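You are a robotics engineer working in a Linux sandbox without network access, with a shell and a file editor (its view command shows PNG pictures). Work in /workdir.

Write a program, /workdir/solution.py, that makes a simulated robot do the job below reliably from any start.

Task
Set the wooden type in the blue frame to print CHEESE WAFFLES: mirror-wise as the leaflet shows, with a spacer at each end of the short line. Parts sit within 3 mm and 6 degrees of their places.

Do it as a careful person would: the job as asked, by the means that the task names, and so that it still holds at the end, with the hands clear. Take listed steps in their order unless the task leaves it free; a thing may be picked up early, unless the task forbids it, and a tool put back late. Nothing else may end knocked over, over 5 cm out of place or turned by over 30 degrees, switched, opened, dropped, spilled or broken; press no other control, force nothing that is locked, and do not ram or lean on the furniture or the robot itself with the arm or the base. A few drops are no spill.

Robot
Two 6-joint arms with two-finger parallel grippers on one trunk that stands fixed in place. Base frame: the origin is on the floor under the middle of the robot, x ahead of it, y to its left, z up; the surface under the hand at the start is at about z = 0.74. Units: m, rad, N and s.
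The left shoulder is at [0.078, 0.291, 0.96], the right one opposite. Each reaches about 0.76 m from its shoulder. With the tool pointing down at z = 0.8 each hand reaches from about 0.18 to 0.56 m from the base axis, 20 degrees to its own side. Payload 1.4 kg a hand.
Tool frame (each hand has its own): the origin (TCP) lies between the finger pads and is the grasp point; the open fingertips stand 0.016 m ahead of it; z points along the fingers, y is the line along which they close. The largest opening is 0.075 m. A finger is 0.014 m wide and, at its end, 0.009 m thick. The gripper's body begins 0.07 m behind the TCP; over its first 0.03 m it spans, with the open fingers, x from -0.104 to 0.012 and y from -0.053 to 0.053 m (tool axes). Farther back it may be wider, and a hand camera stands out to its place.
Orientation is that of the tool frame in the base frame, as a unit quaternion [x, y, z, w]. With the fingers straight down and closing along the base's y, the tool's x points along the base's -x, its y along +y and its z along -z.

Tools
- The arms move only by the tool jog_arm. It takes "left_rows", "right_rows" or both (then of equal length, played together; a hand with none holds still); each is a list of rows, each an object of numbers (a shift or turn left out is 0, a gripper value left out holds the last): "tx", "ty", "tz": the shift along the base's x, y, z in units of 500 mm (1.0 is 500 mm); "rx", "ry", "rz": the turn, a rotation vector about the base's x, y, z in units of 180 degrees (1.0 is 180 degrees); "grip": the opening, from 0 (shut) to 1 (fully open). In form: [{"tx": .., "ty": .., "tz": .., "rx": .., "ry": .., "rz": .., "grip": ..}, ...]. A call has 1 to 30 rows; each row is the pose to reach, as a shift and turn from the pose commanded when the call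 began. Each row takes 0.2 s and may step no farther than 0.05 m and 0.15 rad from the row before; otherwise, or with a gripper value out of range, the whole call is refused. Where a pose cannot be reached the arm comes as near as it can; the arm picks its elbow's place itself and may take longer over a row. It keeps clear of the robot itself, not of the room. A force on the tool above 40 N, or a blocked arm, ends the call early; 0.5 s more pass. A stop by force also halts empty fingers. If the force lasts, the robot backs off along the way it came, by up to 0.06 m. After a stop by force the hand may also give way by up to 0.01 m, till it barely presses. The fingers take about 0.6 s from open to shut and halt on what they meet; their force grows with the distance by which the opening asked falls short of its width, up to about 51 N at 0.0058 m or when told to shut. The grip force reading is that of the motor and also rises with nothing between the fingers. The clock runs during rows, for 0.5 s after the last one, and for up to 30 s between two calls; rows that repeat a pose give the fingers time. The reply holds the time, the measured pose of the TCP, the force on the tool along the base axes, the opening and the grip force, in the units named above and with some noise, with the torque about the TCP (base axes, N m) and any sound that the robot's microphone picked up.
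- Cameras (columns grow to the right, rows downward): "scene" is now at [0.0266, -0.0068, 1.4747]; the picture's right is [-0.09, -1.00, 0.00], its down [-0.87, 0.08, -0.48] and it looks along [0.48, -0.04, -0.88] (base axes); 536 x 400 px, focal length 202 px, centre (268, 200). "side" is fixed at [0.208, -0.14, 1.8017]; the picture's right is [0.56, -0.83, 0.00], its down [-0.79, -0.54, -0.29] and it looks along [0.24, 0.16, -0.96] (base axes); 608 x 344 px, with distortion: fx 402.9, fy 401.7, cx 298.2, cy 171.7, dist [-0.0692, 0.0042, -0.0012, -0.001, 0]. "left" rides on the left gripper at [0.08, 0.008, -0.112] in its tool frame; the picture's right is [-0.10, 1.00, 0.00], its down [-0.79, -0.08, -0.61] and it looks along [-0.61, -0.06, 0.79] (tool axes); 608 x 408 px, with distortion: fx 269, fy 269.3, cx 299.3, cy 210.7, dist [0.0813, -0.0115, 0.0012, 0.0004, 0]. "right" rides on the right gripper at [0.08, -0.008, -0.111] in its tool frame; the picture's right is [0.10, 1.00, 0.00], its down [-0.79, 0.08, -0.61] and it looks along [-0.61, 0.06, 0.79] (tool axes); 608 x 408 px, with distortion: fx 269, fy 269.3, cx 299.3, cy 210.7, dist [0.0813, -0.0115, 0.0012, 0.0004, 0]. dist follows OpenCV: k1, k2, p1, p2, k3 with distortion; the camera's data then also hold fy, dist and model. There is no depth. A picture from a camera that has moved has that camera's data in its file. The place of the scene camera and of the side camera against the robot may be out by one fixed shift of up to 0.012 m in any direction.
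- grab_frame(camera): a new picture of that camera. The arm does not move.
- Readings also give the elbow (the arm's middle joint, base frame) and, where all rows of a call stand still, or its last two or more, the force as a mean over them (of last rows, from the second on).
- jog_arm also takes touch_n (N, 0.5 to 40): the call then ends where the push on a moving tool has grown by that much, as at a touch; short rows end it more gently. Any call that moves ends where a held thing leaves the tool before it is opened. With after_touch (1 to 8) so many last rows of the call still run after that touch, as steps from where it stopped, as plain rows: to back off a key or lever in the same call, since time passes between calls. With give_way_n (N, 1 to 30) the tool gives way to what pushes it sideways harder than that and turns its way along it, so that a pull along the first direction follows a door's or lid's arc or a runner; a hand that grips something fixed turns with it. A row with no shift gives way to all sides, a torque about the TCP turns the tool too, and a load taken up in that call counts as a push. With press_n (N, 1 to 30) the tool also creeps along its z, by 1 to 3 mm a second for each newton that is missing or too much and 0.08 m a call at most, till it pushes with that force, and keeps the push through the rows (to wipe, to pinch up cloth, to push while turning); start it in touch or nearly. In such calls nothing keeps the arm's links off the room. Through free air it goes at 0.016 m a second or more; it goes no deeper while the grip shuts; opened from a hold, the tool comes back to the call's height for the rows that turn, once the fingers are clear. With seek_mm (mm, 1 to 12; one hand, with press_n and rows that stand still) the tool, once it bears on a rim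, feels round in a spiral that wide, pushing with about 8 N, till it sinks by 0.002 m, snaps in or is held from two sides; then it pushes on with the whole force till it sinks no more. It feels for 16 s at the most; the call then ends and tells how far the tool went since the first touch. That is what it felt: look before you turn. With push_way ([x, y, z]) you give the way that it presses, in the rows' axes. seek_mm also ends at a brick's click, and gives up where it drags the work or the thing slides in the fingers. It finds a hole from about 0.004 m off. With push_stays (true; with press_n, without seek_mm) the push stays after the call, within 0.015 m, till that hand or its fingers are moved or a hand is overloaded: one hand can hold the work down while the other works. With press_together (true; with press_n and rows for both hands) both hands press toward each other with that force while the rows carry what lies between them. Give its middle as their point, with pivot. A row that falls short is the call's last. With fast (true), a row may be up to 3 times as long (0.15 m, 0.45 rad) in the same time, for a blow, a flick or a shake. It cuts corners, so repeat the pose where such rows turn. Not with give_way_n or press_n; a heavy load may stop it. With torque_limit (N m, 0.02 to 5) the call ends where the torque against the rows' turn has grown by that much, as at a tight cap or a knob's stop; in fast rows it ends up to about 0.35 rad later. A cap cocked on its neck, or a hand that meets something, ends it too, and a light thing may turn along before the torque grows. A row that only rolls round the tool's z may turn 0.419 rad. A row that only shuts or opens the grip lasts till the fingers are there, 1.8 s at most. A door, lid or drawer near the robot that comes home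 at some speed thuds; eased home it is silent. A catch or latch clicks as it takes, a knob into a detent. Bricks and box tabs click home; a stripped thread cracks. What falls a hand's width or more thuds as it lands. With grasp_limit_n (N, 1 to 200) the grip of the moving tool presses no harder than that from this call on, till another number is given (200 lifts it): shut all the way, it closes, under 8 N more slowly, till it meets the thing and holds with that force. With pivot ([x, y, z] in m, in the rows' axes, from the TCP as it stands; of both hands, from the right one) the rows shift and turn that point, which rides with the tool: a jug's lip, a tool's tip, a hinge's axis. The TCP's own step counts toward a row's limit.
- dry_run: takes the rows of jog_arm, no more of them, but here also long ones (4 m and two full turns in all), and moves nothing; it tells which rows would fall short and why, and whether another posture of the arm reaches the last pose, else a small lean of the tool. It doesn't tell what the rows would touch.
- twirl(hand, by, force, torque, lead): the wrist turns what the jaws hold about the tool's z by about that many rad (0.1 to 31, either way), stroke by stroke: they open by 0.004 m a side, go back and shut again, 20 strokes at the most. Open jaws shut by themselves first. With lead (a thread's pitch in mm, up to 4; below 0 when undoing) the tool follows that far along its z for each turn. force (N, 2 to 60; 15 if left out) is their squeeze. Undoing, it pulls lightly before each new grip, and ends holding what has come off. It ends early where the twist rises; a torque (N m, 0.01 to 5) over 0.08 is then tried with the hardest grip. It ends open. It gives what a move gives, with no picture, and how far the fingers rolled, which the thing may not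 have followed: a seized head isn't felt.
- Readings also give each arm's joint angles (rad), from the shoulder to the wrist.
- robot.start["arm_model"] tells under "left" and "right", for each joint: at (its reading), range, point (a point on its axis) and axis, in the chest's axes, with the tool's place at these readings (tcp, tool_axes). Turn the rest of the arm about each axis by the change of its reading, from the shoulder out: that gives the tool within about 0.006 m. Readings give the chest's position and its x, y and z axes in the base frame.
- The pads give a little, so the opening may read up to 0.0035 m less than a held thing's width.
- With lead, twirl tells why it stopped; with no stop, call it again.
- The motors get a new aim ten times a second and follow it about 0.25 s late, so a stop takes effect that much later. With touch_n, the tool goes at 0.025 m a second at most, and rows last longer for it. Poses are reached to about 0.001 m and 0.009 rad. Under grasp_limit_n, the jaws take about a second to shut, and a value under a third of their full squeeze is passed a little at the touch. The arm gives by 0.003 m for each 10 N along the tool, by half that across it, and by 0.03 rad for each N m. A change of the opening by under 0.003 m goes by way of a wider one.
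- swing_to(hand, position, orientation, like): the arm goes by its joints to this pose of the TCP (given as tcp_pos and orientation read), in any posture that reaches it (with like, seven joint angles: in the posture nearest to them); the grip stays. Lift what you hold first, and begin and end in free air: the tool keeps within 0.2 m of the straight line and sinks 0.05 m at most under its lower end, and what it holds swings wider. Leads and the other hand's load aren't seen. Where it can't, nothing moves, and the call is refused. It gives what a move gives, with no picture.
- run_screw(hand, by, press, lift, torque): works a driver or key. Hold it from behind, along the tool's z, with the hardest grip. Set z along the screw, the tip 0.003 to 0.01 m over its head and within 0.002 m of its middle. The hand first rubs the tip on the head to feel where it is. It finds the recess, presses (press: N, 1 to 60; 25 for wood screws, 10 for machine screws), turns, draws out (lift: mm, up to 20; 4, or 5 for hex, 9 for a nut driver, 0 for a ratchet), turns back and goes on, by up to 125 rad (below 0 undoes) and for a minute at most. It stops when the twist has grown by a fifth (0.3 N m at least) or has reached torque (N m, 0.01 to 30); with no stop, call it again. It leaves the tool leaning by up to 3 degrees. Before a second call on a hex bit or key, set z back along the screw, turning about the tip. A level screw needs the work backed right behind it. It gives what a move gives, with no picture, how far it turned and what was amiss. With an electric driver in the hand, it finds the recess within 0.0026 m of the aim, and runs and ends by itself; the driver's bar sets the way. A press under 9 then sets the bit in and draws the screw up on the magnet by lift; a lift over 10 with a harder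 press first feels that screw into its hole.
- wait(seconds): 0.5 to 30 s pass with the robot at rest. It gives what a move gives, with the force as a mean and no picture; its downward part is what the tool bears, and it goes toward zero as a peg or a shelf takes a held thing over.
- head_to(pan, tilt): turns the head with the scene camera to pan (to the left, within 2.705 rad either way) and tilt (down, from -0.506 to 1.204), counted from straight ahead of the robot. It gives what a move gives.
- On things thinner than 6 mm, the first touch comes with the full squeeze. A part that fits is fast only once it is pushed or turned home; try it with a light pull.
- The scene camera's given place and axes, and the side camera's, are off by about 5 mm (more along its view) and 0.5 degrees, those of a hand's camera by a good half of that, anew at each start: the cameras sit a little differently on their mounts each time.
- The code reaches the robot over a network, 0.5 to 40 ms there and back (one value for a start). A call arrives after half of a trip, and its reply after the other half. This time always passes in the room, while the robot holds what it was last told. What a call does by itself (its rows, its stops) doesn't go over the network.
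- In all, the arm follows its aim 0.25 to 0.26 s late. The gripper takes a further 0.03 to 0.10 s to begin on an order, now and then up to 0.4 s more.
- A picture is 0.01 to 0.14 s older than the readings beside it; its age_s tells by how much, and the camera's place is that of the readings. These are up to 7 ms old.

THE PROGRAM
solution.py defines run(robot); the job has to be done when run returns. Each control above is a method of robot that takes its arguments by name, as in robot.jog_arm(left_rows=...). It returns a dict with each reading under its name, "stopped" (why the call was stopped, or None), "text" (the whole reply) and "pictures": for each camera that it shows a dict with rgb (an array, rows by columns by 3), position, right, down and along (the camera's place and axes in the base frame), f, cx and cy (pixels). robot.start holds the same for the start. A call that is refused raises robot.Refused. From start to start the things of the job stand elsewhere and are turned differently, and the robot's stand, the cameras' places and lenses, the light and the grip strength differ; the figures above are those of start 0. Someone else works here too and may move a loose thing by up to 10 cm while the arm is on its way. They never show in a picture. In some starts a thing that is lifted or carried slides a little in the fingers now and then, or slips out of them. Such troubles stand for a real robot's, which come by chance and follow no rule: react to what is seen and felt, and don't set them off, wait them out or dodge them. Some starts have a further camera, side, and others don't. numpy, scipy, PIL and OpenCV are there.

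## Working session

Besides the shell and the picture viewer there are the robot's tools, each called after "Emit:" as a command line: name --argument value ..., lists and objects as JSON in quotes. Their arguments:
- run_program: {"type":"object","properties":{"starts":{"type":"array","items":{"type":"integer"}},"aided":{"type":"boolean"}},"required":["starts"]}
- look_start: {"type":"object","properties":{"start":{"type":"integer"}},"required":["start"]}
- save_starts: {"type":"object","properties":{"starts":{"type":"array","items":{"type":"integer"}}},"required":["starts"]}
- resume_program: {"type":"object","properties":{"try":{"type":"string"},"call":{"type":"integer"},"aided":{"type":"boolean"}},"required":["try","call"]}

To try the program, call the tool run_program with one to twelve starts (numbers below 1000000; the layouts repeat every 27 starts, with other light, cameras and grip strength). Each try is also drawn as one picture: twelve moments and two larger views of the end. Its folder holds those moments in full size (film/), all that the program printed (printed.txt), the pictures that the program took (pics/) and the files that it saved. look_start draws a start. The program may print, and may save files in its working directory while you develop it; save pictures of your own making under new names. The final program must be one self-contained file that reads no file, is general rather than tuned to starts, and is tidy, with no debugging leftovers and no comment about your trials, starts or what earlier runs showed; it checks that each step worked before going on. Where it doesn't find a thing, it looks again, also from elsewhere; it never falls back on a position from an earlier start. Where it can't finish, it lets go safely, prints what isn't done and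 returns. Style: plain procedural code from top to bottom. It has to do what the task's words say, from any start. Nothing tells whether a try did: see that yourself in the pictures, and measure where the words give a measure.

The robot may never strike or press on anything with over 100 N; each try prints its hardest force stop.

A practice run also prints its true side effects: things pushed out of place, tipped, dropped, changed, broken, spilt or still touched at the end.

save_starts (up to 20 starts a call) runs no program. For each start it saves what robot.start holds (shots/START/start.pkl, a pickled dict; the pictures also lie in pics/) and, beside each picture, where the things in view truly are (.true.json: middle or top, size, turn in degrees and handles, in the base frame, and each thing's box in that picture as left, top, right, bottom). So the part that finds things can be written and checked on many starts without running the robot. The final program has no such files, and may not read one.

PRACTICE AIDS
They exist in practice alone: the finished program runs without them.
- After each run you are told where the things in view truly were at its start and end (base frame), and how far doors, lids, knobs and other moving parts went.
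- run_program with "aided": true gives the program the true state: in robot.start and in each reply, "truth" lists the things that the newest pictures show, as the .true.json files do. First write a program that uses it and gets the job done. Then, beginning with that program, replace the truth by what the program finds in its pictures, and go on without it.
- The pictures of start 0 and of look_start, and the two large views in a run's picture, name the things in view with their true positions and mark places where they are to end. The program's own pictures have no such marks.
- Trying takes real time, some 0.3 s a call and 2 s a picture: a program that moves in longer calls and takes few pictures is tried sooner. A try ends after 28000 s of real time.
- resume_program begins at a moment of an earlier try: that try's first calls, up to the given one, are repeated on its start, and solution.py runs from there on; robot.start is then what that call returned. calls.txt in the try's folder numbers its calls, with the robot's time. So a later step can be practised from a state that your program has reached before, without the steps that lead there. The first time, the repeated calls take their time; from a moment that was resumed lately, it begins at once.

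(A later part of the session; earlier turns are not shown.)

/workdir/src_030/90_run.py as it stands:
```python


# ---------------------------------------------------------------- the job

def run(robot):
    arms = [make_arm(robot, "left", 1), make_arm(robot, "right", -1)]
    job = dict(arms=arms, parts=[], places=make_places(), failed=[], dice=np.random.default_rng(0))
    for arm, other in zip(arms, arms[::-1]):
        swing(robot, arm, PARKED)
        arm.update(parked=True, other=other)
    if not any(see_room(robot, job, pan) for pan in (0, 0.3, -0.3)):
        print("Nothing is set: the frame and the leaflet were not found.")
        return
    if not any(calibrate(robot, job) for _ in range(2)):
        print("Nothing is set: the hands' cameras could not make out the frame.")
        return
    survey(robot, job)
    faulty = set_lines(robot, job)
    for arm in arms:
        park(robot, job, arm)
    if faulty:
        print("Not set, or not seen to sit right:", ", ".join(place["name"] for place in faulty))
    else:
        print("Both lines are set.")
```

```bash
cd /workdir; cat src/80_handle.py
```

```text
# ---------------------------------------------------------------- picking up and putting down

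def through(arm, poses, pace):
    """Link angles along straight lines from the first of these poses through the others."""
    return [q for a, b in zip(poses, poses[1:]) for q in straight(arm, a, b, pace)]


def settle(robot, arm, pose, tolerance, tries):
    """Moves on till the joints' readings put the tool at a pose."""
    for _ in range(tries):
        miss = step(pose, tool_pose(arm))
        note("   settle", (miss * 1e3).round(1))
        if np.abs(miss[:3]).max() < tolerance:
            break
        if not go_straight(robot, arm, pose):
            return False
    return True


def rise(robot, arm, height):
    return go_straight(robot, arm, shift(0, 0, height) @ tool_pose(arm))


def holding(arm):
    return arm["gap"] > 0.006 and arm["squeeze"] > 12


def forget(job, part):
    job["parts"] = [other for other in job["parts"] if other is not part]


def find_again(robot, job, pose):
    search(robot, job, pose[:2, 3], (0.12, 0.12), 2)


def widest_opening(job, grip, pose, own):
    """As much more opening than a grip needs as the things around the part leave room for."""
    for more in (0.010, 0.005):
        opening = min(grip["opening"] + more, FULL_GAP)
        if crowding(job, (pose @ grip["tool"])[None], opening, own)[0] == 0:
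            return opening
    return grip["opening"]


def lookout(job, arm, grip, pose):
    """Where to look at a part from: just over it. A hand that lies flat is rolled so that its camera comes up."""
    hover = pose @ grip["hover"]
    if not grip["flat"]:
        return held_off(hover)
    poses = held_off(hover @ shift(-OFFSET, 0, 0) @ turn(2, (0, -0.8, 0.8, -1.25, 1.25)) @ shift(OFFSET, 0, 0))
    costs = strain(job, arm, poses) + crowding(dict(job, parts=[]), poses, FULL_GAP, None) + (3, 1, 1, 0, 0)
    return poses[costs.argmin()]


def stays_put(robot, job, arm, pose):
    """Looks at a spacer again from one side: a gleam that only looks like one does not keep its place."""
    right = (tool_pose(arm) @ arm["mount"])[:3, 0] * (0.03, 0.03, 0)
    asides = np.array([shift(*way * right + (0, 0, 0.005)) @ tool_pose(arm) for way in (1, -1)])
    costs = strain(job, arm, asides)
    if costs.min() == np.inf or not go_straight(robot, arm, asides[costs.argmin()]):
        return costs.min() == np.inf
    again = pinpoint(look(robot, job, arm), "_", pose)
    return again is not None and apart(again, pose) < 0.005


def close_look(robot, job, plan):
    """Hovers over the planned part and measures its pose; None if it stands otherwise than planned."""
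    arm, grip, part, pose = plan["arm"], plan["grip"], plan["part"], plan["pose"]
    if not go(robot, job, arm, lookout(job, arm, grip, pose), widest_opening(job, grip, pose, part)):
        job["failed"].append((arm["side"], pose @ grip["tool"]))
        return None
    pic = look(robot, job, arm)
    forget(job, part)
    others = notice(job, pic, pose[:2, 3])
    seen = pinpoint(pic, part["kind"], pose)
    keep("fit", pic=pic, kind=part["kind"], guess=pose, fit=None if seen is None else dict(pose=seen), arm=arm, job=job, stage="hover")
    if seen is None or part["kind"] == "_" and not stays_put(robot, job, arm, levelled(seen, pose[2, 3])):
        note("not seen", part["kind"], pose[:3, 3])
        if not any(other["kind"] == part["kind"] and apart(other["pose"], pose) < 0.11 and other["doubt"] < 1
                   for other in others):
            find_again(robot, job, pose)
        return None
    job["parts"] = [other for other in job["parts"] if apart(other["pose"], seen) > 0.016]
    part.update(pose=levelled(seen, pose[2, 3]), score=1.3)
    job["parts"].append(part)
    if apart(seen, pose) > 0.015 or seen[:3, 0] @ pose[:3, 0] < np.cos(0.25):
        return None
    return seen if np.isfinite(grip_cost(job, arm, grip, part["pose"][None], part)[0]) else None


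def too_high(arm, pose):
    return tool_pose(arm)[2, 3] - pose[2, 3]


def reach_round(robot, arm, tool, opening):
    """Lines the open fingers up just over a part and lowers them; False if something stops them early."""
    over = shift(0, 0, 0.018 + abs(tool[2, 1]) * opening / 2) @ tool
    if not (go_straight(robot, arm, over, opening, pace=0.012) and settle(robot, arm, over, 0.003, 3)):
        return False
    lead = arm["lead"].copy()
    down = (go_straight(robot, arm, tool, pace=0.008) and too_high(arm, tool) < 0.009
            and settle(robot, arm, tool, 0.002, 5))
    if too_high(arm, tool) > 0.002:
        # The fingers rest on something, which tells nothing about the joints' friction.
        arm["lead"] = lead
    return down


def feel_floor(robot, job, arm, grip, pose, part):
    """A spacer is too plain for its height to be seen well. Where they have room, the open fingers feel for
    the floor beside it, and its pose is moved along the line of sight to stand on that floor."""
    lows = np.array([shift(0, 0, -0.0055 * k) @ pose @ grip["tool"] for k in range(6)])
    opening = widest_opening(job, grip, shift(0, 0, -0.011) @ pose, part)
    note("  feel", crowding(job, lows[2:3], opening, part)[0], strain(job, arm, lows[3:4])[0])
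    if (grip["flat"] or crowding(job, lows[2:3], opening, part)[0] > 0.5 or strain(job, arm, lows[3:4])[0] == np.inf
            or not reach_round(robot, arm, lows[0], opening)):
        return pose
    for above, low in zip(lows, lows[1:]):
        if not follow(robot, arm, through(arm, [above, low], 0.006), touching=True) or too_high(arm, low) > 0.006:
            break
        note("   low", (step(low, tool_pose(arm)) * 1e3).round(1))
    error = undersides(tool_pose(arm), opening)[:, 2].min() - pose[2, 3]
    note("  FLOOR", round(error * 1e3, 1), (step(low, tool_pose(arm)) * 1e3).round(1))
    rise(robot, arm, 0.015)
    sight = apply(pose, (0, 0, SPACER[2])) - (lookout(job, arm, grip, pose) @ arm["mount"])[:3, 3]
    return shift(*sight * error / sight[2]) @ pose if abs(error) < 0.008 else pose


def close_on(robot, arm, grip, pose, opening, leeway):
    """Shuts the fingers on a part. Where they end too high on it, they come down again less wide, and
    then a little to either side, with the arm no longer relaxed."""
    tool, narrow = pose @ grip["tool"], grip["opening"] - 0.006
    for again, (aside, gap) in enumerate(((0, opening), (0, narrow), (0.0025, narrow), (-0.0025, narrow))):
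        if reach_round(robot, arm, tool @ shift(0, aside, 0), gap) and too_high(arm, tool) < leeway:
            shut = ((again or relax(robot, arm)) and jog(robot, arm, STILL, 0, grasp_limit_n=SQUEEZE)
                    and jog(robot, arm, STILL * 2))
            if shut and too_high(arm, tool) < leeway:
                return True
            note("  REOPEN", shut)
            set_gap(robot, arm, max(grip["opening"], arm["gap"] + 0.006))
            if not shut:
                regain(robot, arm)
        note("  blocked", (step(tool, tool_pose(arm)) * 1e3).round(1))
        if too_high(arm, tool) > 0.03 or not rise(robot, arm, 0.01):
            break
    return False


def pick(robot, job, plan):
    """Takes up the planned part and returns its pose in the tool's axes, or None."""
    arm, grip, part = plan["arm"], plan["grip"], plan["part"]
    # Rows are relative; an absolute move keeps their small errors from adding up.
    swing(robot, arm, arm["motors"])
    pose = close_look(robot, job, plan)
    if pose is None or grip["flat"] and not go_straight(robot, arm, held_off(pose @ grip["hover"])):
        return None
    if part["kind"] == "_":
        pose = feel_floor(robot, job, arm, grip, pose, part)
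    opening = widest_opening(job, grip, pose, part)
    # A spacer is low, and slips from a shallow grip; but beside a tray's wall the fingers get no deeper.
    free_spacer = part["kind"] == "_" and crowding(job, (pose @ grip["tool"])[None], opening, part)[0] < 1
    shut = close_on(robot, arm, grip, pose, opening, 0.004 if free_spacer else 0.0075)
    note("  gripped", arm["gap"] * 1e3, (step(pose @ grip["tool"], tool_pose(arm)) * 1e3).round(1))
    square = -0.0026 < arm["gap"] - grip["width"] < 0
    aslant = 0 <= arm["gap"] - grip["width"] < grip["opening"] - grip["width"] - SPARE_GAP + 0.002
    if not (shut and holding(arm) and (square or aslant and not plan["direct"])):
        note("BADGRIP")
        if shut and not holding(arm):
            # The fingers may have passed over its top, so it is looked for lower down next time.
            part.update(pose=shift(0, 0, -0.005) @ part["pose"], doubt=part["doubt"] + 0.3)
        if shut:
            set_gap(robot, arm, max(arm["gap"] + SPARE_GAP, grip["opening"]))
        if go_straight(robot, arm, held_off(pose @ grip["hover"])):
            regain(robot, arm)
        return None
    held = inv(tool_pose(arm)) @ pose
    forget(job, part)
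    lifted = shift(0, 0, CARRY - pose[2, 3]) @ tool_pose(arm) @ shift(0, 0, -0.015 * grip["flat"])
    go_straight(robot, arm, held_off(lifted))
    return squared(held, grip["axis"]) if square else held


def press_down(robot, arm, tool):
    """Lowers a held part on to what it is to stand on, pressing harder while the tool stays above its pose."""
    aim = tool_pose(arm)
    for force in (2, 4, 6):
        start, aim = aim, pushing(arm, tool, (0, 0, -force))
        if not follow(robot, arm, through(arm, [start, aim], 0.008), touching=True):
            return False
        note("   pressed", force, (step(tool, tool_pose(arm)) * 1e3).round(1))
        if too_high(arm, tool) < 0.002:
            break
    return True


def let_go(robot, arm, gap):
    """Opens the fingers on a part that is down. Where the relaxed arm lifts it again, it is held down instead."""
    down = tool_pose(arm)
    if not (relax(robot, arm) and (too_high(arm, down) < 0.003 or press_down(robot, arm, down))):
        return False
    note("  let go", (step(down, tool_pose(arm)) * 1e3).round(1))
    set_gap(robot, arm, gap)
    return True


def put_down(robot, job, arm, place, held, origin):
    """Stands the held part on a free spot, turned so that it can be taken to its place from there."""
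    grip = carrying(held, arm["gap"])
    for last in (False, False, False, False, True):
        pose = best_stopover(job, arm, grip, None, origin, *stopovers(job, place, None))[1]
        tool = pose @ grip["tool"]
        there = go(robot, job, arm, shift(0, 0, CARRY - pose[2, 3]) @ tool)
        if not holding(arm):
            return False
        notice(job, hide(look(robot, job, arm), place["kind"], tool_pose(arm) @ held), pose[:2, 3])
        free = all(apart(part["pose"], pose) > 0.04 or part["doubt"] > 1 for part in job["parts"])
        if (there and free or last) and press_down(robot, arm, tool):
            note("  put", (step(tool, tool_pose(arm)) * 1e3).round(1), pose[:3, 3])
            stands = levelled(tool_pose(arm) @ held, pose[2, 3])
            if let_go(robot, arm, widest_opening(job, grip, pose, None)):
                job["parts"].append(dict(kind=place["kind"], pose=stands, score=1, doubt=0))
                rise(robot, arm, 0.05)
                return True
        job["failed"].append((arm["side"], tool))
    return False


# ---------------------------------------------------------------- setting

def locate_frame(job, pic, guess, spread=0.004):
    """The frame's pose in a picture, with the type that is already set masked out."""
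    for place in job["places"]:
        if place["filled"]:
            pic = hide(pic, place["kind"], guess @ place["pose"])
    fit = fit_frame(pic, guess, np.multiply(spread, (1, 1, 0.5, 2.5, 2.5, 5)), (16, 10, 6, 4, 3), 45)
    return fit and pic["pose"] @ fit["pose"]


def view_frame(robot, job, arm):
    """Looks at the whole frame from above; returns the picture and the frame's pose in it, or None."""
    aims = job["frame"][:3, 3] + plane((-0.08, -0.04, 0), arm["side"] * np.array((0, 0.04, 0.08)), 0).reshape(-1, 3)
    poses, seen = vantages(robot, job, arm, aims, apply(job["frame"], OUTER_EDGES[::8, :3]), 0.035)
    eyes = apply(inv(job["frame"]), (poses @ arm["mount"])[:, :3, 3])
    merit = seen.mean(1) - np.linalg.norm((eyes - (0, 0, 0.2)) * (0.7, 1.5, 1), axis=1)
    for pose in poses[np.argsort(-merit - 0.05 * job["dice"].random(len(poses)))[:3]]:
        if go(robot, job, arm, pose, None if holding(arm) else FULL_GAP):
            pic = look(robot, job, arm)
            frame = locate_frame(job, pic, job["frame"])
            if frame is None:
                frame = locate_frame(job, pic, match_frame(pic, job["frame"], 0.12, 0.8)[1], 0.008)
            if frame is not None:
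                job["frame"] = levelled(frame, RIM)
                return pic, frame
    return None


def letter_match(pic, pose, kind):
    """How well a block's letter shows near the place that its pose gives, and how far off it is."""
    span = np.arange(-27, 28) / 1000
    view = sample(pic["rgb"][..., 0].copy(), project(pic, apply(pose, plane(span, span, SHAPES[kind]["height"]))))
    pairs = (view, INK_FILTERS[list(GLYPHS).index(kind), 0]), (view, FACE[0]), (view**2, FACE[0])
    ink, mean, square = (cv2.matchTemplate(image, np.float32(weights.reshape(37, 37)), cv2.TM_CCORR)
                         for image, weights in pairs)
    scores = ink / np.sqrt(np.maximum(square - mean**2, 0) + 60)
    scores = cv2.resize(scores, None, fx=5, fy=5, interpolation=cv2.INTER_LANCZOS4)
    row, column = np.unravel_index(scores.argmax(), scores.shape)
    return scores.max(), (column - 47) * 0.0002, (row - 47) * 0.0002


def standing_off(pic, frame, place):
    """How far across its slot the top of a place's part stands from the middle; None if a picture does
    not show the right part at that place."""
    kind, pose = place["kind"], frame @ place["pose"]
    if kind == "_":
        fit = fit_part(pic, kind, pose, (0.002, 0.003, 0.0007, 0.1, 0.005, 0.02), (2, 1.2, 0.6, 0, 0, 0))
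        x, y, _ = apply(inv(pose) @ fit["pose"], (0, 0, SPACER[2])) if fit else (1, 1, 1)
        score = metal_share(pic, apply(pose, SPACER_FACE + (x, 0, 0))[None])[0] - 0.1
    else:
        score, x, y = letter_match(pic, pose, kind)
    note("  in place", kind, round(score, 2), round(x * 1e3, 1), round(y * 1e3, 1))
    return y if score > 0.75 and -0.0085 < x < 0.0035 and abs(y) < 0.003 else None


def enter(robot, arm, place, frame, held, wall, inset):
    """Dips one edge of the held part into the slot, slides it to the wall, rights the part, lowers it and
    packs it up to its neighbour, pressing lightly on what guides it. If it does not go in, it is lifted clear."""
    aims = [tool_pose(arm)]

    def aim(x, y, z, lean, along=0.0, to_wall=0.0, down=0.0):
        force = frame[:3, :3] @ (along, wall * to_wall, -down)
        return pushing(arm, leaning(frame, place, wall, x, y, z, lean) @ inv(held), force)

    def press(*further):
        """Moves on through further aims, and returns where the part's lowest edge has got to."""
        aims[:] = aims[-1:] + list(further)
        if not (follow(robot, arm, through(arm, aims, 0.004), touching=True) and holding(arm)):
            return np.full(3, np.nan)
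        x, y, z = apply(inv(frame @ place["pose"]) @ tool_pose(arm) @ held, (0, wall * BLOCK[1] / 2, 0))
        note("   edge", round(x * 1e3, 1), round((wall * y - SLOT_HALF[1]) * 1e3, 1), round((z - SLOT_DEPTH) * 1e3, 1))
        return np.array((x, wall * y - SLOT_HALF[1], z - SLOT_DEPTH))

    x, guide = (0.001, 0.7) if place["last"] else (-0.005, 0)
    edge = press(aim(-ASIDE, -inset, 0.004, LEAN), aim(x, -inset, 0.004, LEAN), aim(x, -inset, 0.004, LEAN, 2 * guide))
    if edge[2] < 0.02:
        edge = press(aim(x, -inset, -0.009, LEAN, guide), aim(x, -inset, -0.009, LEAN, guide, 0, 1.5))
    dipped = edge[2]
    if dipped < 0.002:
        edge = press(aim(x, 0, dipped - 0.001, LEAN, guide, 1.8, 1.3))
        if edge[1] < 0.004:
            edge = press(aim(x, 0.001, dipped - 0.002, 0, guide, 1.6, 1.3))
        if edge[1] < 0.005:
            edge = press(aim(x, 0, -0.012, 0, guide, 0.3, 2.5))
        _, y, floor = edge
        if y < 0.005 and floor < min(dipped + 0.0015, -0.003):
            edge = press(aim(x, y, floor, 0, guide, 0, 0.8), aim(0.001, y, floor, 0, 2, 0, 0.8))
            if edge[2] < 0.01:
                edge = press(aim(edge[0], y, floor, 0, 0.5, 0, 2))
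            if edge[2] < floor + 0.002:
                return True
    if edge[2] < 0.03:
        aims[:], x, y = [tool_pose(arm)], edge[0] - 0.002, min(edge[1], 0)
        press(aim(x, y, edge[2] + 0.004, 0), aim(x, y, 0.02, 0))
    return False


def insert(robot, job, arm, place, held):
    """Takes the held part to its place, sets it in, lets go of it and draws back; False if it is not in."""
    for inset in (0.004, 0.0055, 0.003):
        cost, wall = entry_cost(job, arm, place, inv(held))
        over, near, down = (leaning(job["frame"], place, wall, x, -inset, z, LEAN) @ inv(held)
                            for x, z in ((-ASIDE, CARRY - RIM), (-ASIDE, 0.02), (0, -0.004)))
        job["failed"].append((arm["side"], down))
        if not (np.isfinite(cost) and holding(arm) and go(robot, job, arm, over) and go_straight(robot, arm, near)):
            continue
        pic, part = look(robot, job, arm), tool_pose(arm) @ held
        fit = fit_part(pic, place["kind"], part, (0.002, 0.0005, 0.002, 0.02, 0.06, 0.04))  # dev
        note("  held", fit and round(fit["explained"], 2), fit and (untwist(inv(part) @ fit["pose"]) * 1e3).round(1))
        frame = locate_frame(job, hide(pic, place["kind"], part), job["frame"])
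        note("  frame", None if frame is None else (untwist(inv(job["frame"]) @ frame) * 1e3).round(1))
        keep("fit", pic=pic, kind=place["kind"], guess=part, fit=fit, arm=arm, job=job, frame=job["frame"] if frame is None else frame, stage="held", place=place)
        if frame is None:
            before = job["frame"]
            if not (rise(robot, arm, 0.03) and view_frame(robot, job, arm) and apart(before, job["frame"]) < 0.005
                    and go(robot, job, arm, over) and go_straight(robot, arm, near)):
                continue
            frame = before
        job["frame"] = levelled(frame, RIM)
        entered = enter(robot, arm, place, frame, held, wall, inset)
        keep("in", entered=entered, wall=wall, kind=place["kind"], place=place)
        if entered and let_go(robot, arm, BLOCK[1] + SPARE_GAP):
            tool = tool_pose(arm)
            follow(robot, arm, through(arm, [tool, shift(0, 0, 0.028) @ tool, over], 0.012))
            return True
        note("  NOT IN")
    return False


def seated(robot, job, arm, place):
    """Whether the part just set shows in its place from close by."""
    pic = look(robot, job, arm)
    frame = locate_frame(job, hide(pic, place["kind"], job["frame"] @ place["pose"]), job["frame"])
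    keep("fit", pic=pic, kind=place["kind"], guess=job["frame"] @ place["pose"], fit=None, arm=arm, job=job, frame=job["frame"] if frame is None else frame, stage="seated", place=place)
    return frame is not None and standing_off(pic, frame, place) is not None


def tamp(robot, job, arm, place, off):
    """Presses with the shut fingers on the raised side of a part that is wedged at a slant in its slot."""
    to_end = 0.003 * np.sign(place["pose"][0, 3]) * (place["kind"] == "_")
    top = job["frame"] @ place["pose"] @ shift(to_end, -0.004 * np.sign(off), SHAPES[place["kind"]]["height"])
    stances = list(itertools.product(np.arange(8) * np.pi / 4, (0, -0.15, -0.3, -0.45, 0.15, 0.3)))
    tools = np.array([top @ pointing_down(*stance) @ shift(0, 0, -TIP) for stance in stances])
    costs = np.maximum(strain(job, arm, tools), strain(job, arm, shift(0, 0, 0.035) @ tools)) + np.abs(stances)[:, 1]
    tool = tools[costs.argmin()]
    high, over = shift(0, 0, 0.035) @ tool, shift(0, 0, 0.01) @ tool
    if (costs.min() < np.inf and go(robot, job, arm, high, 0) and go_straight(robot, arm, over)
            and settle(robot, arm, over, 0.002, 3)):
        aims = [over, shift(0, 0, -0.003) @ tool, pushing(arm, tool, (0, 0, -4.5))]
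        follow(robot, arm, through(arm, aims, 0.004), touching=True)
        note("  tamped", place["kind"], (step(tool, tool_pose(arm)) * 1e3).round(1))
        relax(robot, arm)
        go_straight(robot, arm, high)


def proof(robot, job):
    """Looks the set type over, presses down what stands at a slant, and returns the places that are not right."""
    arm = next(arm for arm in job["arms"] if arm["side"] * job["frame"][1, 3] >= 0)
    places = [place for place in job["places"] if place["filled"]]
    faulty, seen = np.ones(len(places), bool), False
    for last in (False, False, False, True):
        view = view_frame(robot, job, arm) if faulty.any() else None
        if view is None:
            continue
        offs = np.array([standing_off(*view, place) for place in places], float)
        offs -= np.median(offs[np.isfinite(offs)]) if np.isfinite(offs).sum() > 4 else 0
        note("PROOF", (offs * 1e3).round(1))
        faulty, seen = faulty & ~(np.abs(offs) < (0.0015 if last else 0.001)), True
        for index in np.flatnonzero(faulty & np.isfinite(offs) & (not last)):
            tamp(robot, job, arm, places[index], offs[index])
    return [places[index] for index in np.flatnonzero(faulty & seen)]


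def take_out(robot, job, place):
    """Grips whatever stands askew at a place, and stands it on the table again."""
    place["filled"] = False
    _, arm, grip = min(setting_grips(job, place), key=lambda way: way[0])
    pose, opening = job["frame"] @ place["pose"] @ shift(-0.003, 0, 0.001), grip["opening"] + 0.011
    note("TAKE OUT", place["name"])
    shut = go(robot, job, arm, pose @ grip["hover"], opening) and close_on(robot, arm, grip, pose, opening, 0.008)
    held = inv(tool_pose(arm)) @ pose
    rise(robot, arm, 0.045)
    if not (shut and holding(arm) and put_down(robot, job, arm, place, held, pose)):
        find_again(robot, job, tool_pose(arm))


def clear(robot, job, faulty):
    """Empties each line from its end back to the last part that sits right."""
    for place in job["places"][::-1]:
        if place["filled"] and any(other["line"] == place["line"] and other["index"] <= place["index"]
                                   for other in faulty):
            take_out(robot, job, place)
            faulty = proof(robot, job)


def fill(robot, job, place):
    """Fetches a fitting part and sets it in a place, trying other ways where one fails. True if it shows there."""
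    for _ in range(7):
        plan = choose(job, place)
        if plan is None:
            survey(robot, job, 0.1)
            plan = choose(job, place)
        if plan is None:
            break
        arm = plan["arm"]
        note("PLAN", place["kind"], arm["name"], plan["direct"], plan["cost"], np.degrees(np.arcsin(plan["grip"]["tool"][2, :2])).round(), plan["grip"]["cost"], plan["pose"][:2, 3])
        held = pick(robot, job, plan)
        if held is None:
            job["failed"].append((arm["side"], plan["pose"] @ plan["grip"]["tool"]))
        elif plan["direct"] and insert(robot, job, arm, place, held):
            place["filled"] = True
            return seated(robot, job, arm, place)
        elif not (holding(arm) and put_down(robot, job, arm, place, held, plan["part"]["pose"])):
            note("DROPPED")
            find_again(robot, job, tool_pose(arm))
        if held is not None and plan["direct"]:
            break
    return False


def set_lines(robot, job):
    """Fills the places in their order. After any trouble, and at the end, the type is looked over and what
    does not sit right is set anew; a line that keeps giving trouble waits for the other one. Returns the
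    places that are not right."""
    faulty, troubles = [], {text: 0 for text, _ in LINES}
    for _ in range(14):
        clear(robot, job, faulty)
        for place in sorted(job["places"], key=lambda place: troubles[place["line"]] // 3):
            if not place["filled"]:
                if not fill(robot, job, place):
                    note("TROUBLE")
                    troubles[place["line"]] += 1
                    break
                job["failed"] = []
        faulty = proof(robot, job)
        unset = [place for place in job["places"] if not place["filled"]]
        if not faulty + unset:
            break
    return faulty + unset
```

```bash
cd /workdir; cat src/90_run.py; cat src/10_head.py src/20_arm.py
```

```text
# ---------------------------------------------------------------- the job

def run(robot):
    """Finds the frame, measures the arms against it, maps the loose parts, sets both lines and parks."""
    arms = [make_arm(robot, "left", 1), make_arm(robot, "right", -1)]
    job = dict(arms=arms, parts=[], places=make_places(), failed=[], dice=np.random.default_rng(0))
    for arm, other in zip(arms, arms[::-1]):
        swing(robot, arm, PARKED)
        arm.update(parked=True, other=other)
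    if not any(see_room(robot, job, pan) for pan in (0, 0.3, -0.3)):
        print("Nothing is set: the frame and the leaflet were not found.")
        return
    if not any(calibrate(robot, job) for _ in range(2)):
        print("Nothing is set: the hands' cameras could not make out the frame.")
        return
    survey(robot, job)
    faulty = set_lines(robot, job)
    for arm in arms:
        park(robot, job, arm)
    if faulty:
        print("Not set, or not seen to sit right:", ", ".join(place["name"] for place in faulty))
    else:
        print("Both lines are set.")
"""Sets wooden type in the blue frame so that it prints CHEESE WAFFLES.

Poses are 4x4 matrices in the base frame. A part's axes: x across its width, y to
the head of its letter, z up, with the origin in the middle of its underside. The
frame's axes: x along the slots, y to the head of the page, origin on its top face.
"""
import functools
import itertools

import cv2
import numpy as np
from scipy.optimize import least_squares
from scipy.spatial.transform import Rotation

# The lines in the leaflet's order. Each is set from right to left; '_' is a spacer.
LINES = (("_CHEESE_", 0.027), ("WAFFLES", -0.027))

# Heights of the table, a tray's floor and wall and the frame's top, and the sizes of things (m).
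TABLE, TRAY, TRAY_WALL, RIM = 0.740, 0.745, 0.755, 0.762
FRAME_HALF, SLOT_HALF, SLOT_DEPTH = (0.0942, 0.058), (0.0783, 0.0145), 0.010
BLOCK, SPACER, RELIEF = (0.022, 0.028, 0.022), (0.011, 0.028, 0.020), 0.0014
LEAFLET_HALF = 0.21

# An arm's build, and for each joint its range, give and friction (rad) and its stiffness (N m / rad).
UPPER, FORE, BEND, WRIST, HAND, OFFSET = 0.264, 0.252, 0.2415, 0.074, 0.166, 0.044
LOW = np.array([-2.5, -1.53, 0.45, -1.53, -1.53, -2.059])
HIGH = np.array([2.5, 2.05, 3.05, 1.53, 1.53, 2.059])
PARKED = np.array([0.0, -1.0, 2.0, 1.45, 0.0, 0.0])
BACKLASH = np.array([3.0, 1.5, 0.4, 1.2, 2.3, 1.3]) * 1e-3
FRICTION = np.array([[-7, -28, -17, -15, -16, -16], [7, 25, 14, 10, 15, 16]]) * 1e-3
SAG = np.array([0, 8, -16, 28, 0, 0]) * 1e-3
STIFFNESS = np.array([80, 80, 80, 10, 10, 10])
FULL_GAP, TIP = 0.075, 0.016
STILL = [(0, 0, 0, 0, 0, 0)]


# ---------------------------------------------------------------- geometry

def shift(x, y, z):
    pose = np.eye(4)
    pose[:3, 3] = x, y, z
    return pose


def turn(axis, angle):
    pose = np.zeros(np.shape(angle) + (4, 4)) + np.eye(4)
    i, j = (axis + 1) % 3, (axis + 2) % 3
    pose[..., i, i] = pose[..., j, j] = np.cos(angle)
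    pose[..., j, i], pose[..., i, j] = np.sin(angle), -np.sin(angle)
    return pose


def twist(six):
    pose = shift(*six[:3])
    pose[:3, :3] = cv2.Rodrigues(np.array(six[3:], float))[0]
    return pose


def untwist(pose):
    return np.r_[pose[:3, 3], Rotation.from_matrix(pose[:3, :3]).as_rotvec()]


def inv(pose):
    return np.linalg.inv(pose)


def apply(pose, points):
    return np.asarray(points, float) @ pose[:3, :3].T + pose[:3, 3]


def step(to, start):
    """Shift and rotation vector, in base axes, that lead from one pose to another."""
    spin = Rotation.from_matrix(to[:3, :3] @ start[:3, :3].T).as_rotvec()
    return np.r_[to[:3, 3] - start[:3, 3], spin]


def blend(start, to, share):
    change = step(to, start) * share
    pose = twist(np.r_[0, 0, 0, change[3:]]) @ start
    pose[:3, 3] = start[:3, 3] + change[:3]
    return pose


def heading(pose):
    return np.arctan2(pose[1, 0], pose[0, 0])


def level(x, y, z, yaw):
    return shift(x, y, z) @ turn(2, yaw)


def levelled(pose, z):
    return level(*pose[:2, 3], z, heading(pose))


def apart(a, b):
    return np.linalg.norm(a[:2, 3] - b[:2, 3])


def outside(pose, half, points):
    """How far points lie outside a level rectangle; below zero inside it."""
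    return (np.abs(apply(inv(pose), points)[..., :2]) - half).max(-1)


def pointing_down(yaw, pitch=0.0, roll=0.0):
    return turn(2, yaw) @ np.diag([-1.0, 1, -1, 1]) @ turn(1, pitch) @ turn(0, roll)


# ---------------------------------------------------------------- the arms

def forward(side, q):
    """The tool's pose at these link angles; side is 1 for the left arm and -1 for the right."""
    q = np.moveaxis(q, -1, 0)
    return (shift(0.06, 0.3 * side, 0.96) @ turn(2, q[0]) @ shift(0.02, 0, 0) @ turn(1, q[1])
            @ shift(0, 0, UPPER) @ turn(1, q[2] - BEND) @ shift(0, 0, FORE) @ turn(1, q[3] + BEND)
            @ shift(0, 0, WRIST) @ turn(0, q[4]) @ shift(0, 0, HAND) @ turn(2, q[5])
            @ shift(OFFSET, 0, 0))


def inverse(side, poses):
    """The link angles, elbow up, that bring the tool to poses."""
    x, z = poses[..., :3, 0], poses[..., :3, 2]
    wrist = poses[..., :3, 3] - OFFSET * x - HAND * z - (0.06, 0.3 * side, 0.96)
    slew = np.arctan2(wrist[..., 1], wrist[..., 0])
    c, s = np.cos(slew), np.sin(slew)
    lean = np.arcsin(np.clip(s * z[..., 0] - c * z[..., 1], -1, 1))
    dip = np.arctan2(c * z[..., 0] + s * z[..., 1], z[..., 2]) % (2 * np.pi)
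    out = np.hypot(wrist[..., 0], wrist[..., 1]) - 0.02 - WRIST * np.sin(dip)
    up = wrist[..., 2] - WRIST * np.cos(dip)
    elbow = np.arccos(np.clip((out**2 + up**2 - UPPER**2 - FORE**2) / (2 * UPPER * FORE), -1, 1))
    shoulder = np.arctan2(out, up) - np.arctan2(FORE * np.sin(elbow), UPPER + FORE * np.cos(elbow))
    along, across = c * x[..., 0] + s * x[..., 1], c * x[..., 1] - s * x[..., 0]
    roll = np.arctan2(
        np.sin(lean) * (along * np.sin(dip) + x[..., 2] * np.cos(dip)) + across * np.cos(lean),
        along * np.cos(dip) - x[..., 2] * np.sin(dip))
    return np.stack([slew, shoulder, elbow + BEND, dip - shoulder - elbow - BEND, lean, roll], -1)


def motor_angles(reply, name, side):
    a = reply[name + "_joint angles"]
    return np.array([-side * a[0], a[1], a[3], a[4], -side * (a[5] - np.pi / 2), -side * a[6]])


def make_arm(robot, name, side):
    mount = (shift(0.0801, 0.0079 * side, -0.1113) @ turn(1, -0.6565) @ turn(0, 0.06 * side)
             @ turn(2, np.pi / 2 + 0.082 * side))
    return dict(name=name, side=side, mount=mount, offset=np.zeros(6), sag=SAG.copy(),
                lead=FRICTION.copy(), play=np.zeros(6), command=None, gap=FULL_GAP, squeeze=0.0,
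                motors=motor_angles(robot.start, name, side), parked=False)


def bias(arm, q):
    """How far the links stand from their motors' readings: fixed offsets, and sag under weight."""
    upper = q[..., 1]
    fore = upper + q[..., 2] - BEND
    dip = upper + q[..., 2] + q[..., 3]
    load = [0 * dip, np.sin(upper), np.sin(fore), np.sin(dip), np.sin(q[..., 4]) * np.cos(dip), 0 * dip]
    return arm["offset"] + arm["sag"] * np.stack(load, -1)


def links(arm):
    return arm["motors"] + arm["play"] + bias(arm, arm["motors"])


def tool_pose(arm):
    return forward(arm["side"], links(arm))


def joint_room(arm, q):
    motors = q - bias(arm, q)
    return np.minimum(np.minimum(motors - LOW, HIGH - motors).min(-1), q[..., 2] - LOW[2] + 0.05)


def take_readings(arm, reply):
    motors = motor_angles(reply, arm["name"], arm["side"])
    arm["play"] = np.clip(arm["play"] - (motors - arm["motors"]), -BACKLASH, BACKLASH)
    arm.update(motors=motors, gap=reply[arm["name"] + "_finger_gap"], squeeze=reply[arm["name"] + "_grasp_force"])


def jog(robot, arm, changes, gap=None, **options):
    """Plays rows, given as shifts and turns from the commanded pose; False if they were stopped or fell short."""
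    scaled = np.array(changes) / (0.5, 0.5, 0.5, np.pi, np.pi, np.pi)
    rows = [dict(zip(("tx", "ty", "tz", "rx", "ry", "rz"), row)) for row in scaled.tolist()]
    if gap is not None:
        rows = [dict(row, grip=min(1.0, gap / FULL_GAP)) for row in rows]
    try:
        reply = robot.jog_arm(**{arm["name"] + "_rows": rows}, **options)
    except robot.Refused:
        return False
    take_readings(arm, reply)
    note("SHORT", *[v for k, v in reply.items() if "out of reach" in k]) if any("out of reach" in k for k in reply) else 0
    return not (reply["stopped"] or any("out of reach" in key for key in reply))


def swing(robot, arm, motors):
    """A move to an absolute pose, after which the commanded pose is known."""
    pose = forward(arm["side"], np.clip(motors, LOW + 0.02, HIGH - 0.02))
    quaternion = Rotation.from_matrix(pose[:3, :3]).as_quat()
    try:
        reply = robot.swing_to(hand=arm["name"], position=pose[:3, 3].tolist(), orientation=quaternion.tolist())
    except robot.Refused:
        arm["command"] = forward(arm["side"], arm["motors"])
        return
    take_readings(arm, reply)
    arm["command"] = forward(arm["side"], arm["motors"]) if reply["stopped"] else pose


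def regain(robot, arm):
    """After a move that was cut short: rise into free air and take both arms in hand again."""
    lift = np.clip(RIM + 0.075 - tool_pose(arm)[2, 3], 0, 0.07)
    jog(robot, arm, [(0, 0, lift * k / 4, 0, 0, 0) for k in (1, 2, 3, 4, 4)])
    for each in (arm["other"], arm):
        swing(robot, each, each["motors"])
    jog(robot, arm, STILL)


def follow(robot, arm, path, gap=None, touching=False):
    """Runs through link angles, one set a row. Each motor is led ahead by its joint's friction
    and backlash; the lead is learnt from where the free moves come to rest."""
    side, start = arm["side"], links(arm)
    path = np.array(path)
    still = np.abs(path - start).max(0) < 0.0012
    way, poses = np.sign(path[-1] - start), []
    for before, q in zip(np.r_[[start], path], path):
        way = np.where(np.abs(q - before) > 3e-4, np.sign(q - before), way)
        moving = q - bias(arm, q) + way * BACKLASH + np.where(way > 0, arm["lead"][1], arm["lead"][0])
        aim = np.clip(np.where(still, arm["motors"] + arm["lead"].mean(0), moving), LOW + 0.004, HIGH - 0.004)
        poses.append(forward(side, aim))
    poses.append(poses[-1])
    arm["parked"], done = False, True
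    for first in range(0, len(poses), 30):
        batch = poses[first:first + 30]
        strides = np.array([step(b, a) for a, b in zip([arm["command"]] + batch, batch)])
        fast = (np.linalg.norm(strides.reshape(-1, 2, 3), axis=2) > (0.048, 0.145)).any()
        done = jog(robot, arm, [step(pose, arm["command"]) for pose in batch], gap, fast=bool(fast))
        arm["command"] = batch[-1]
        if not done:
            break
    if not done or (np.abs(step(forward(side, path[-1]), tool_pose(arm))) > (0.035,) * 3 + (0.15,) * 3).any():
        regain(robot, arm)
        return False
    if not touching and path[-1, 1] > PARKED[1] + 0.3 and np.abs(aim - arm["motors"]).max() < 0.07:
        for j in np.flatnonzero((path[-1] - path[max(0, len(path) - 6)]) * way > 0.008):
            lead = arm["lead"][int(way[j] > 0)]
            lead[j] += 0.4 * np.clip(aim[j] - arm["motors"][j] - lead[j], -0.02, 0.02)
    return True


def eased(rows):
    return (1 - np.cos(np.pi * np.arange(1, rows + 1) / rows)) / 2


def straight(arm, start, to, pace=0.015):
    """Link angles along a straight line of the tool."""
    change = step(to, start)
    rows = int(max(np.linalg.norm(change[:3]) / pace, np.linalg.norm(change[3:]) / (4.5 * pace))) + 2
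    return list(inverse(arm["side"], np.array([blend(start, to, share) for share in eased(rows)])))


def go_straight(robot, arm, to, gap=None, touching=False, pace=0.015):
    return follow(robot, arm, straight(arm, tool_pose(arm), to, pace), gap, touching)


def relax(robot, arm):
    """Takes back the aim to where the arm stands, so that it neither presses nor creeps."""
    return follow(robot, arm, [links(arm)], touching=True)


def pushing(arm, pose, force):
    """The aim at which the soft arm, when something holds it at a pose, pushes there with a force."""
    side, q = arm["side"], inverse(arm["side"], pose)
    tips = np.array([apply(forward(side, q + nudge), (0, 0, TIP)) for nudge in np.eye(7, 6, -1) * 1e-5])
    return forward(side, q + (tips[1:] - tips[0]) / 1e-5 @ force / STIFFNESS)


def set_gap(robot, arm, gap):
    if not jog(robot, arm, STILL, gap):
        regain(robot, arm)
```

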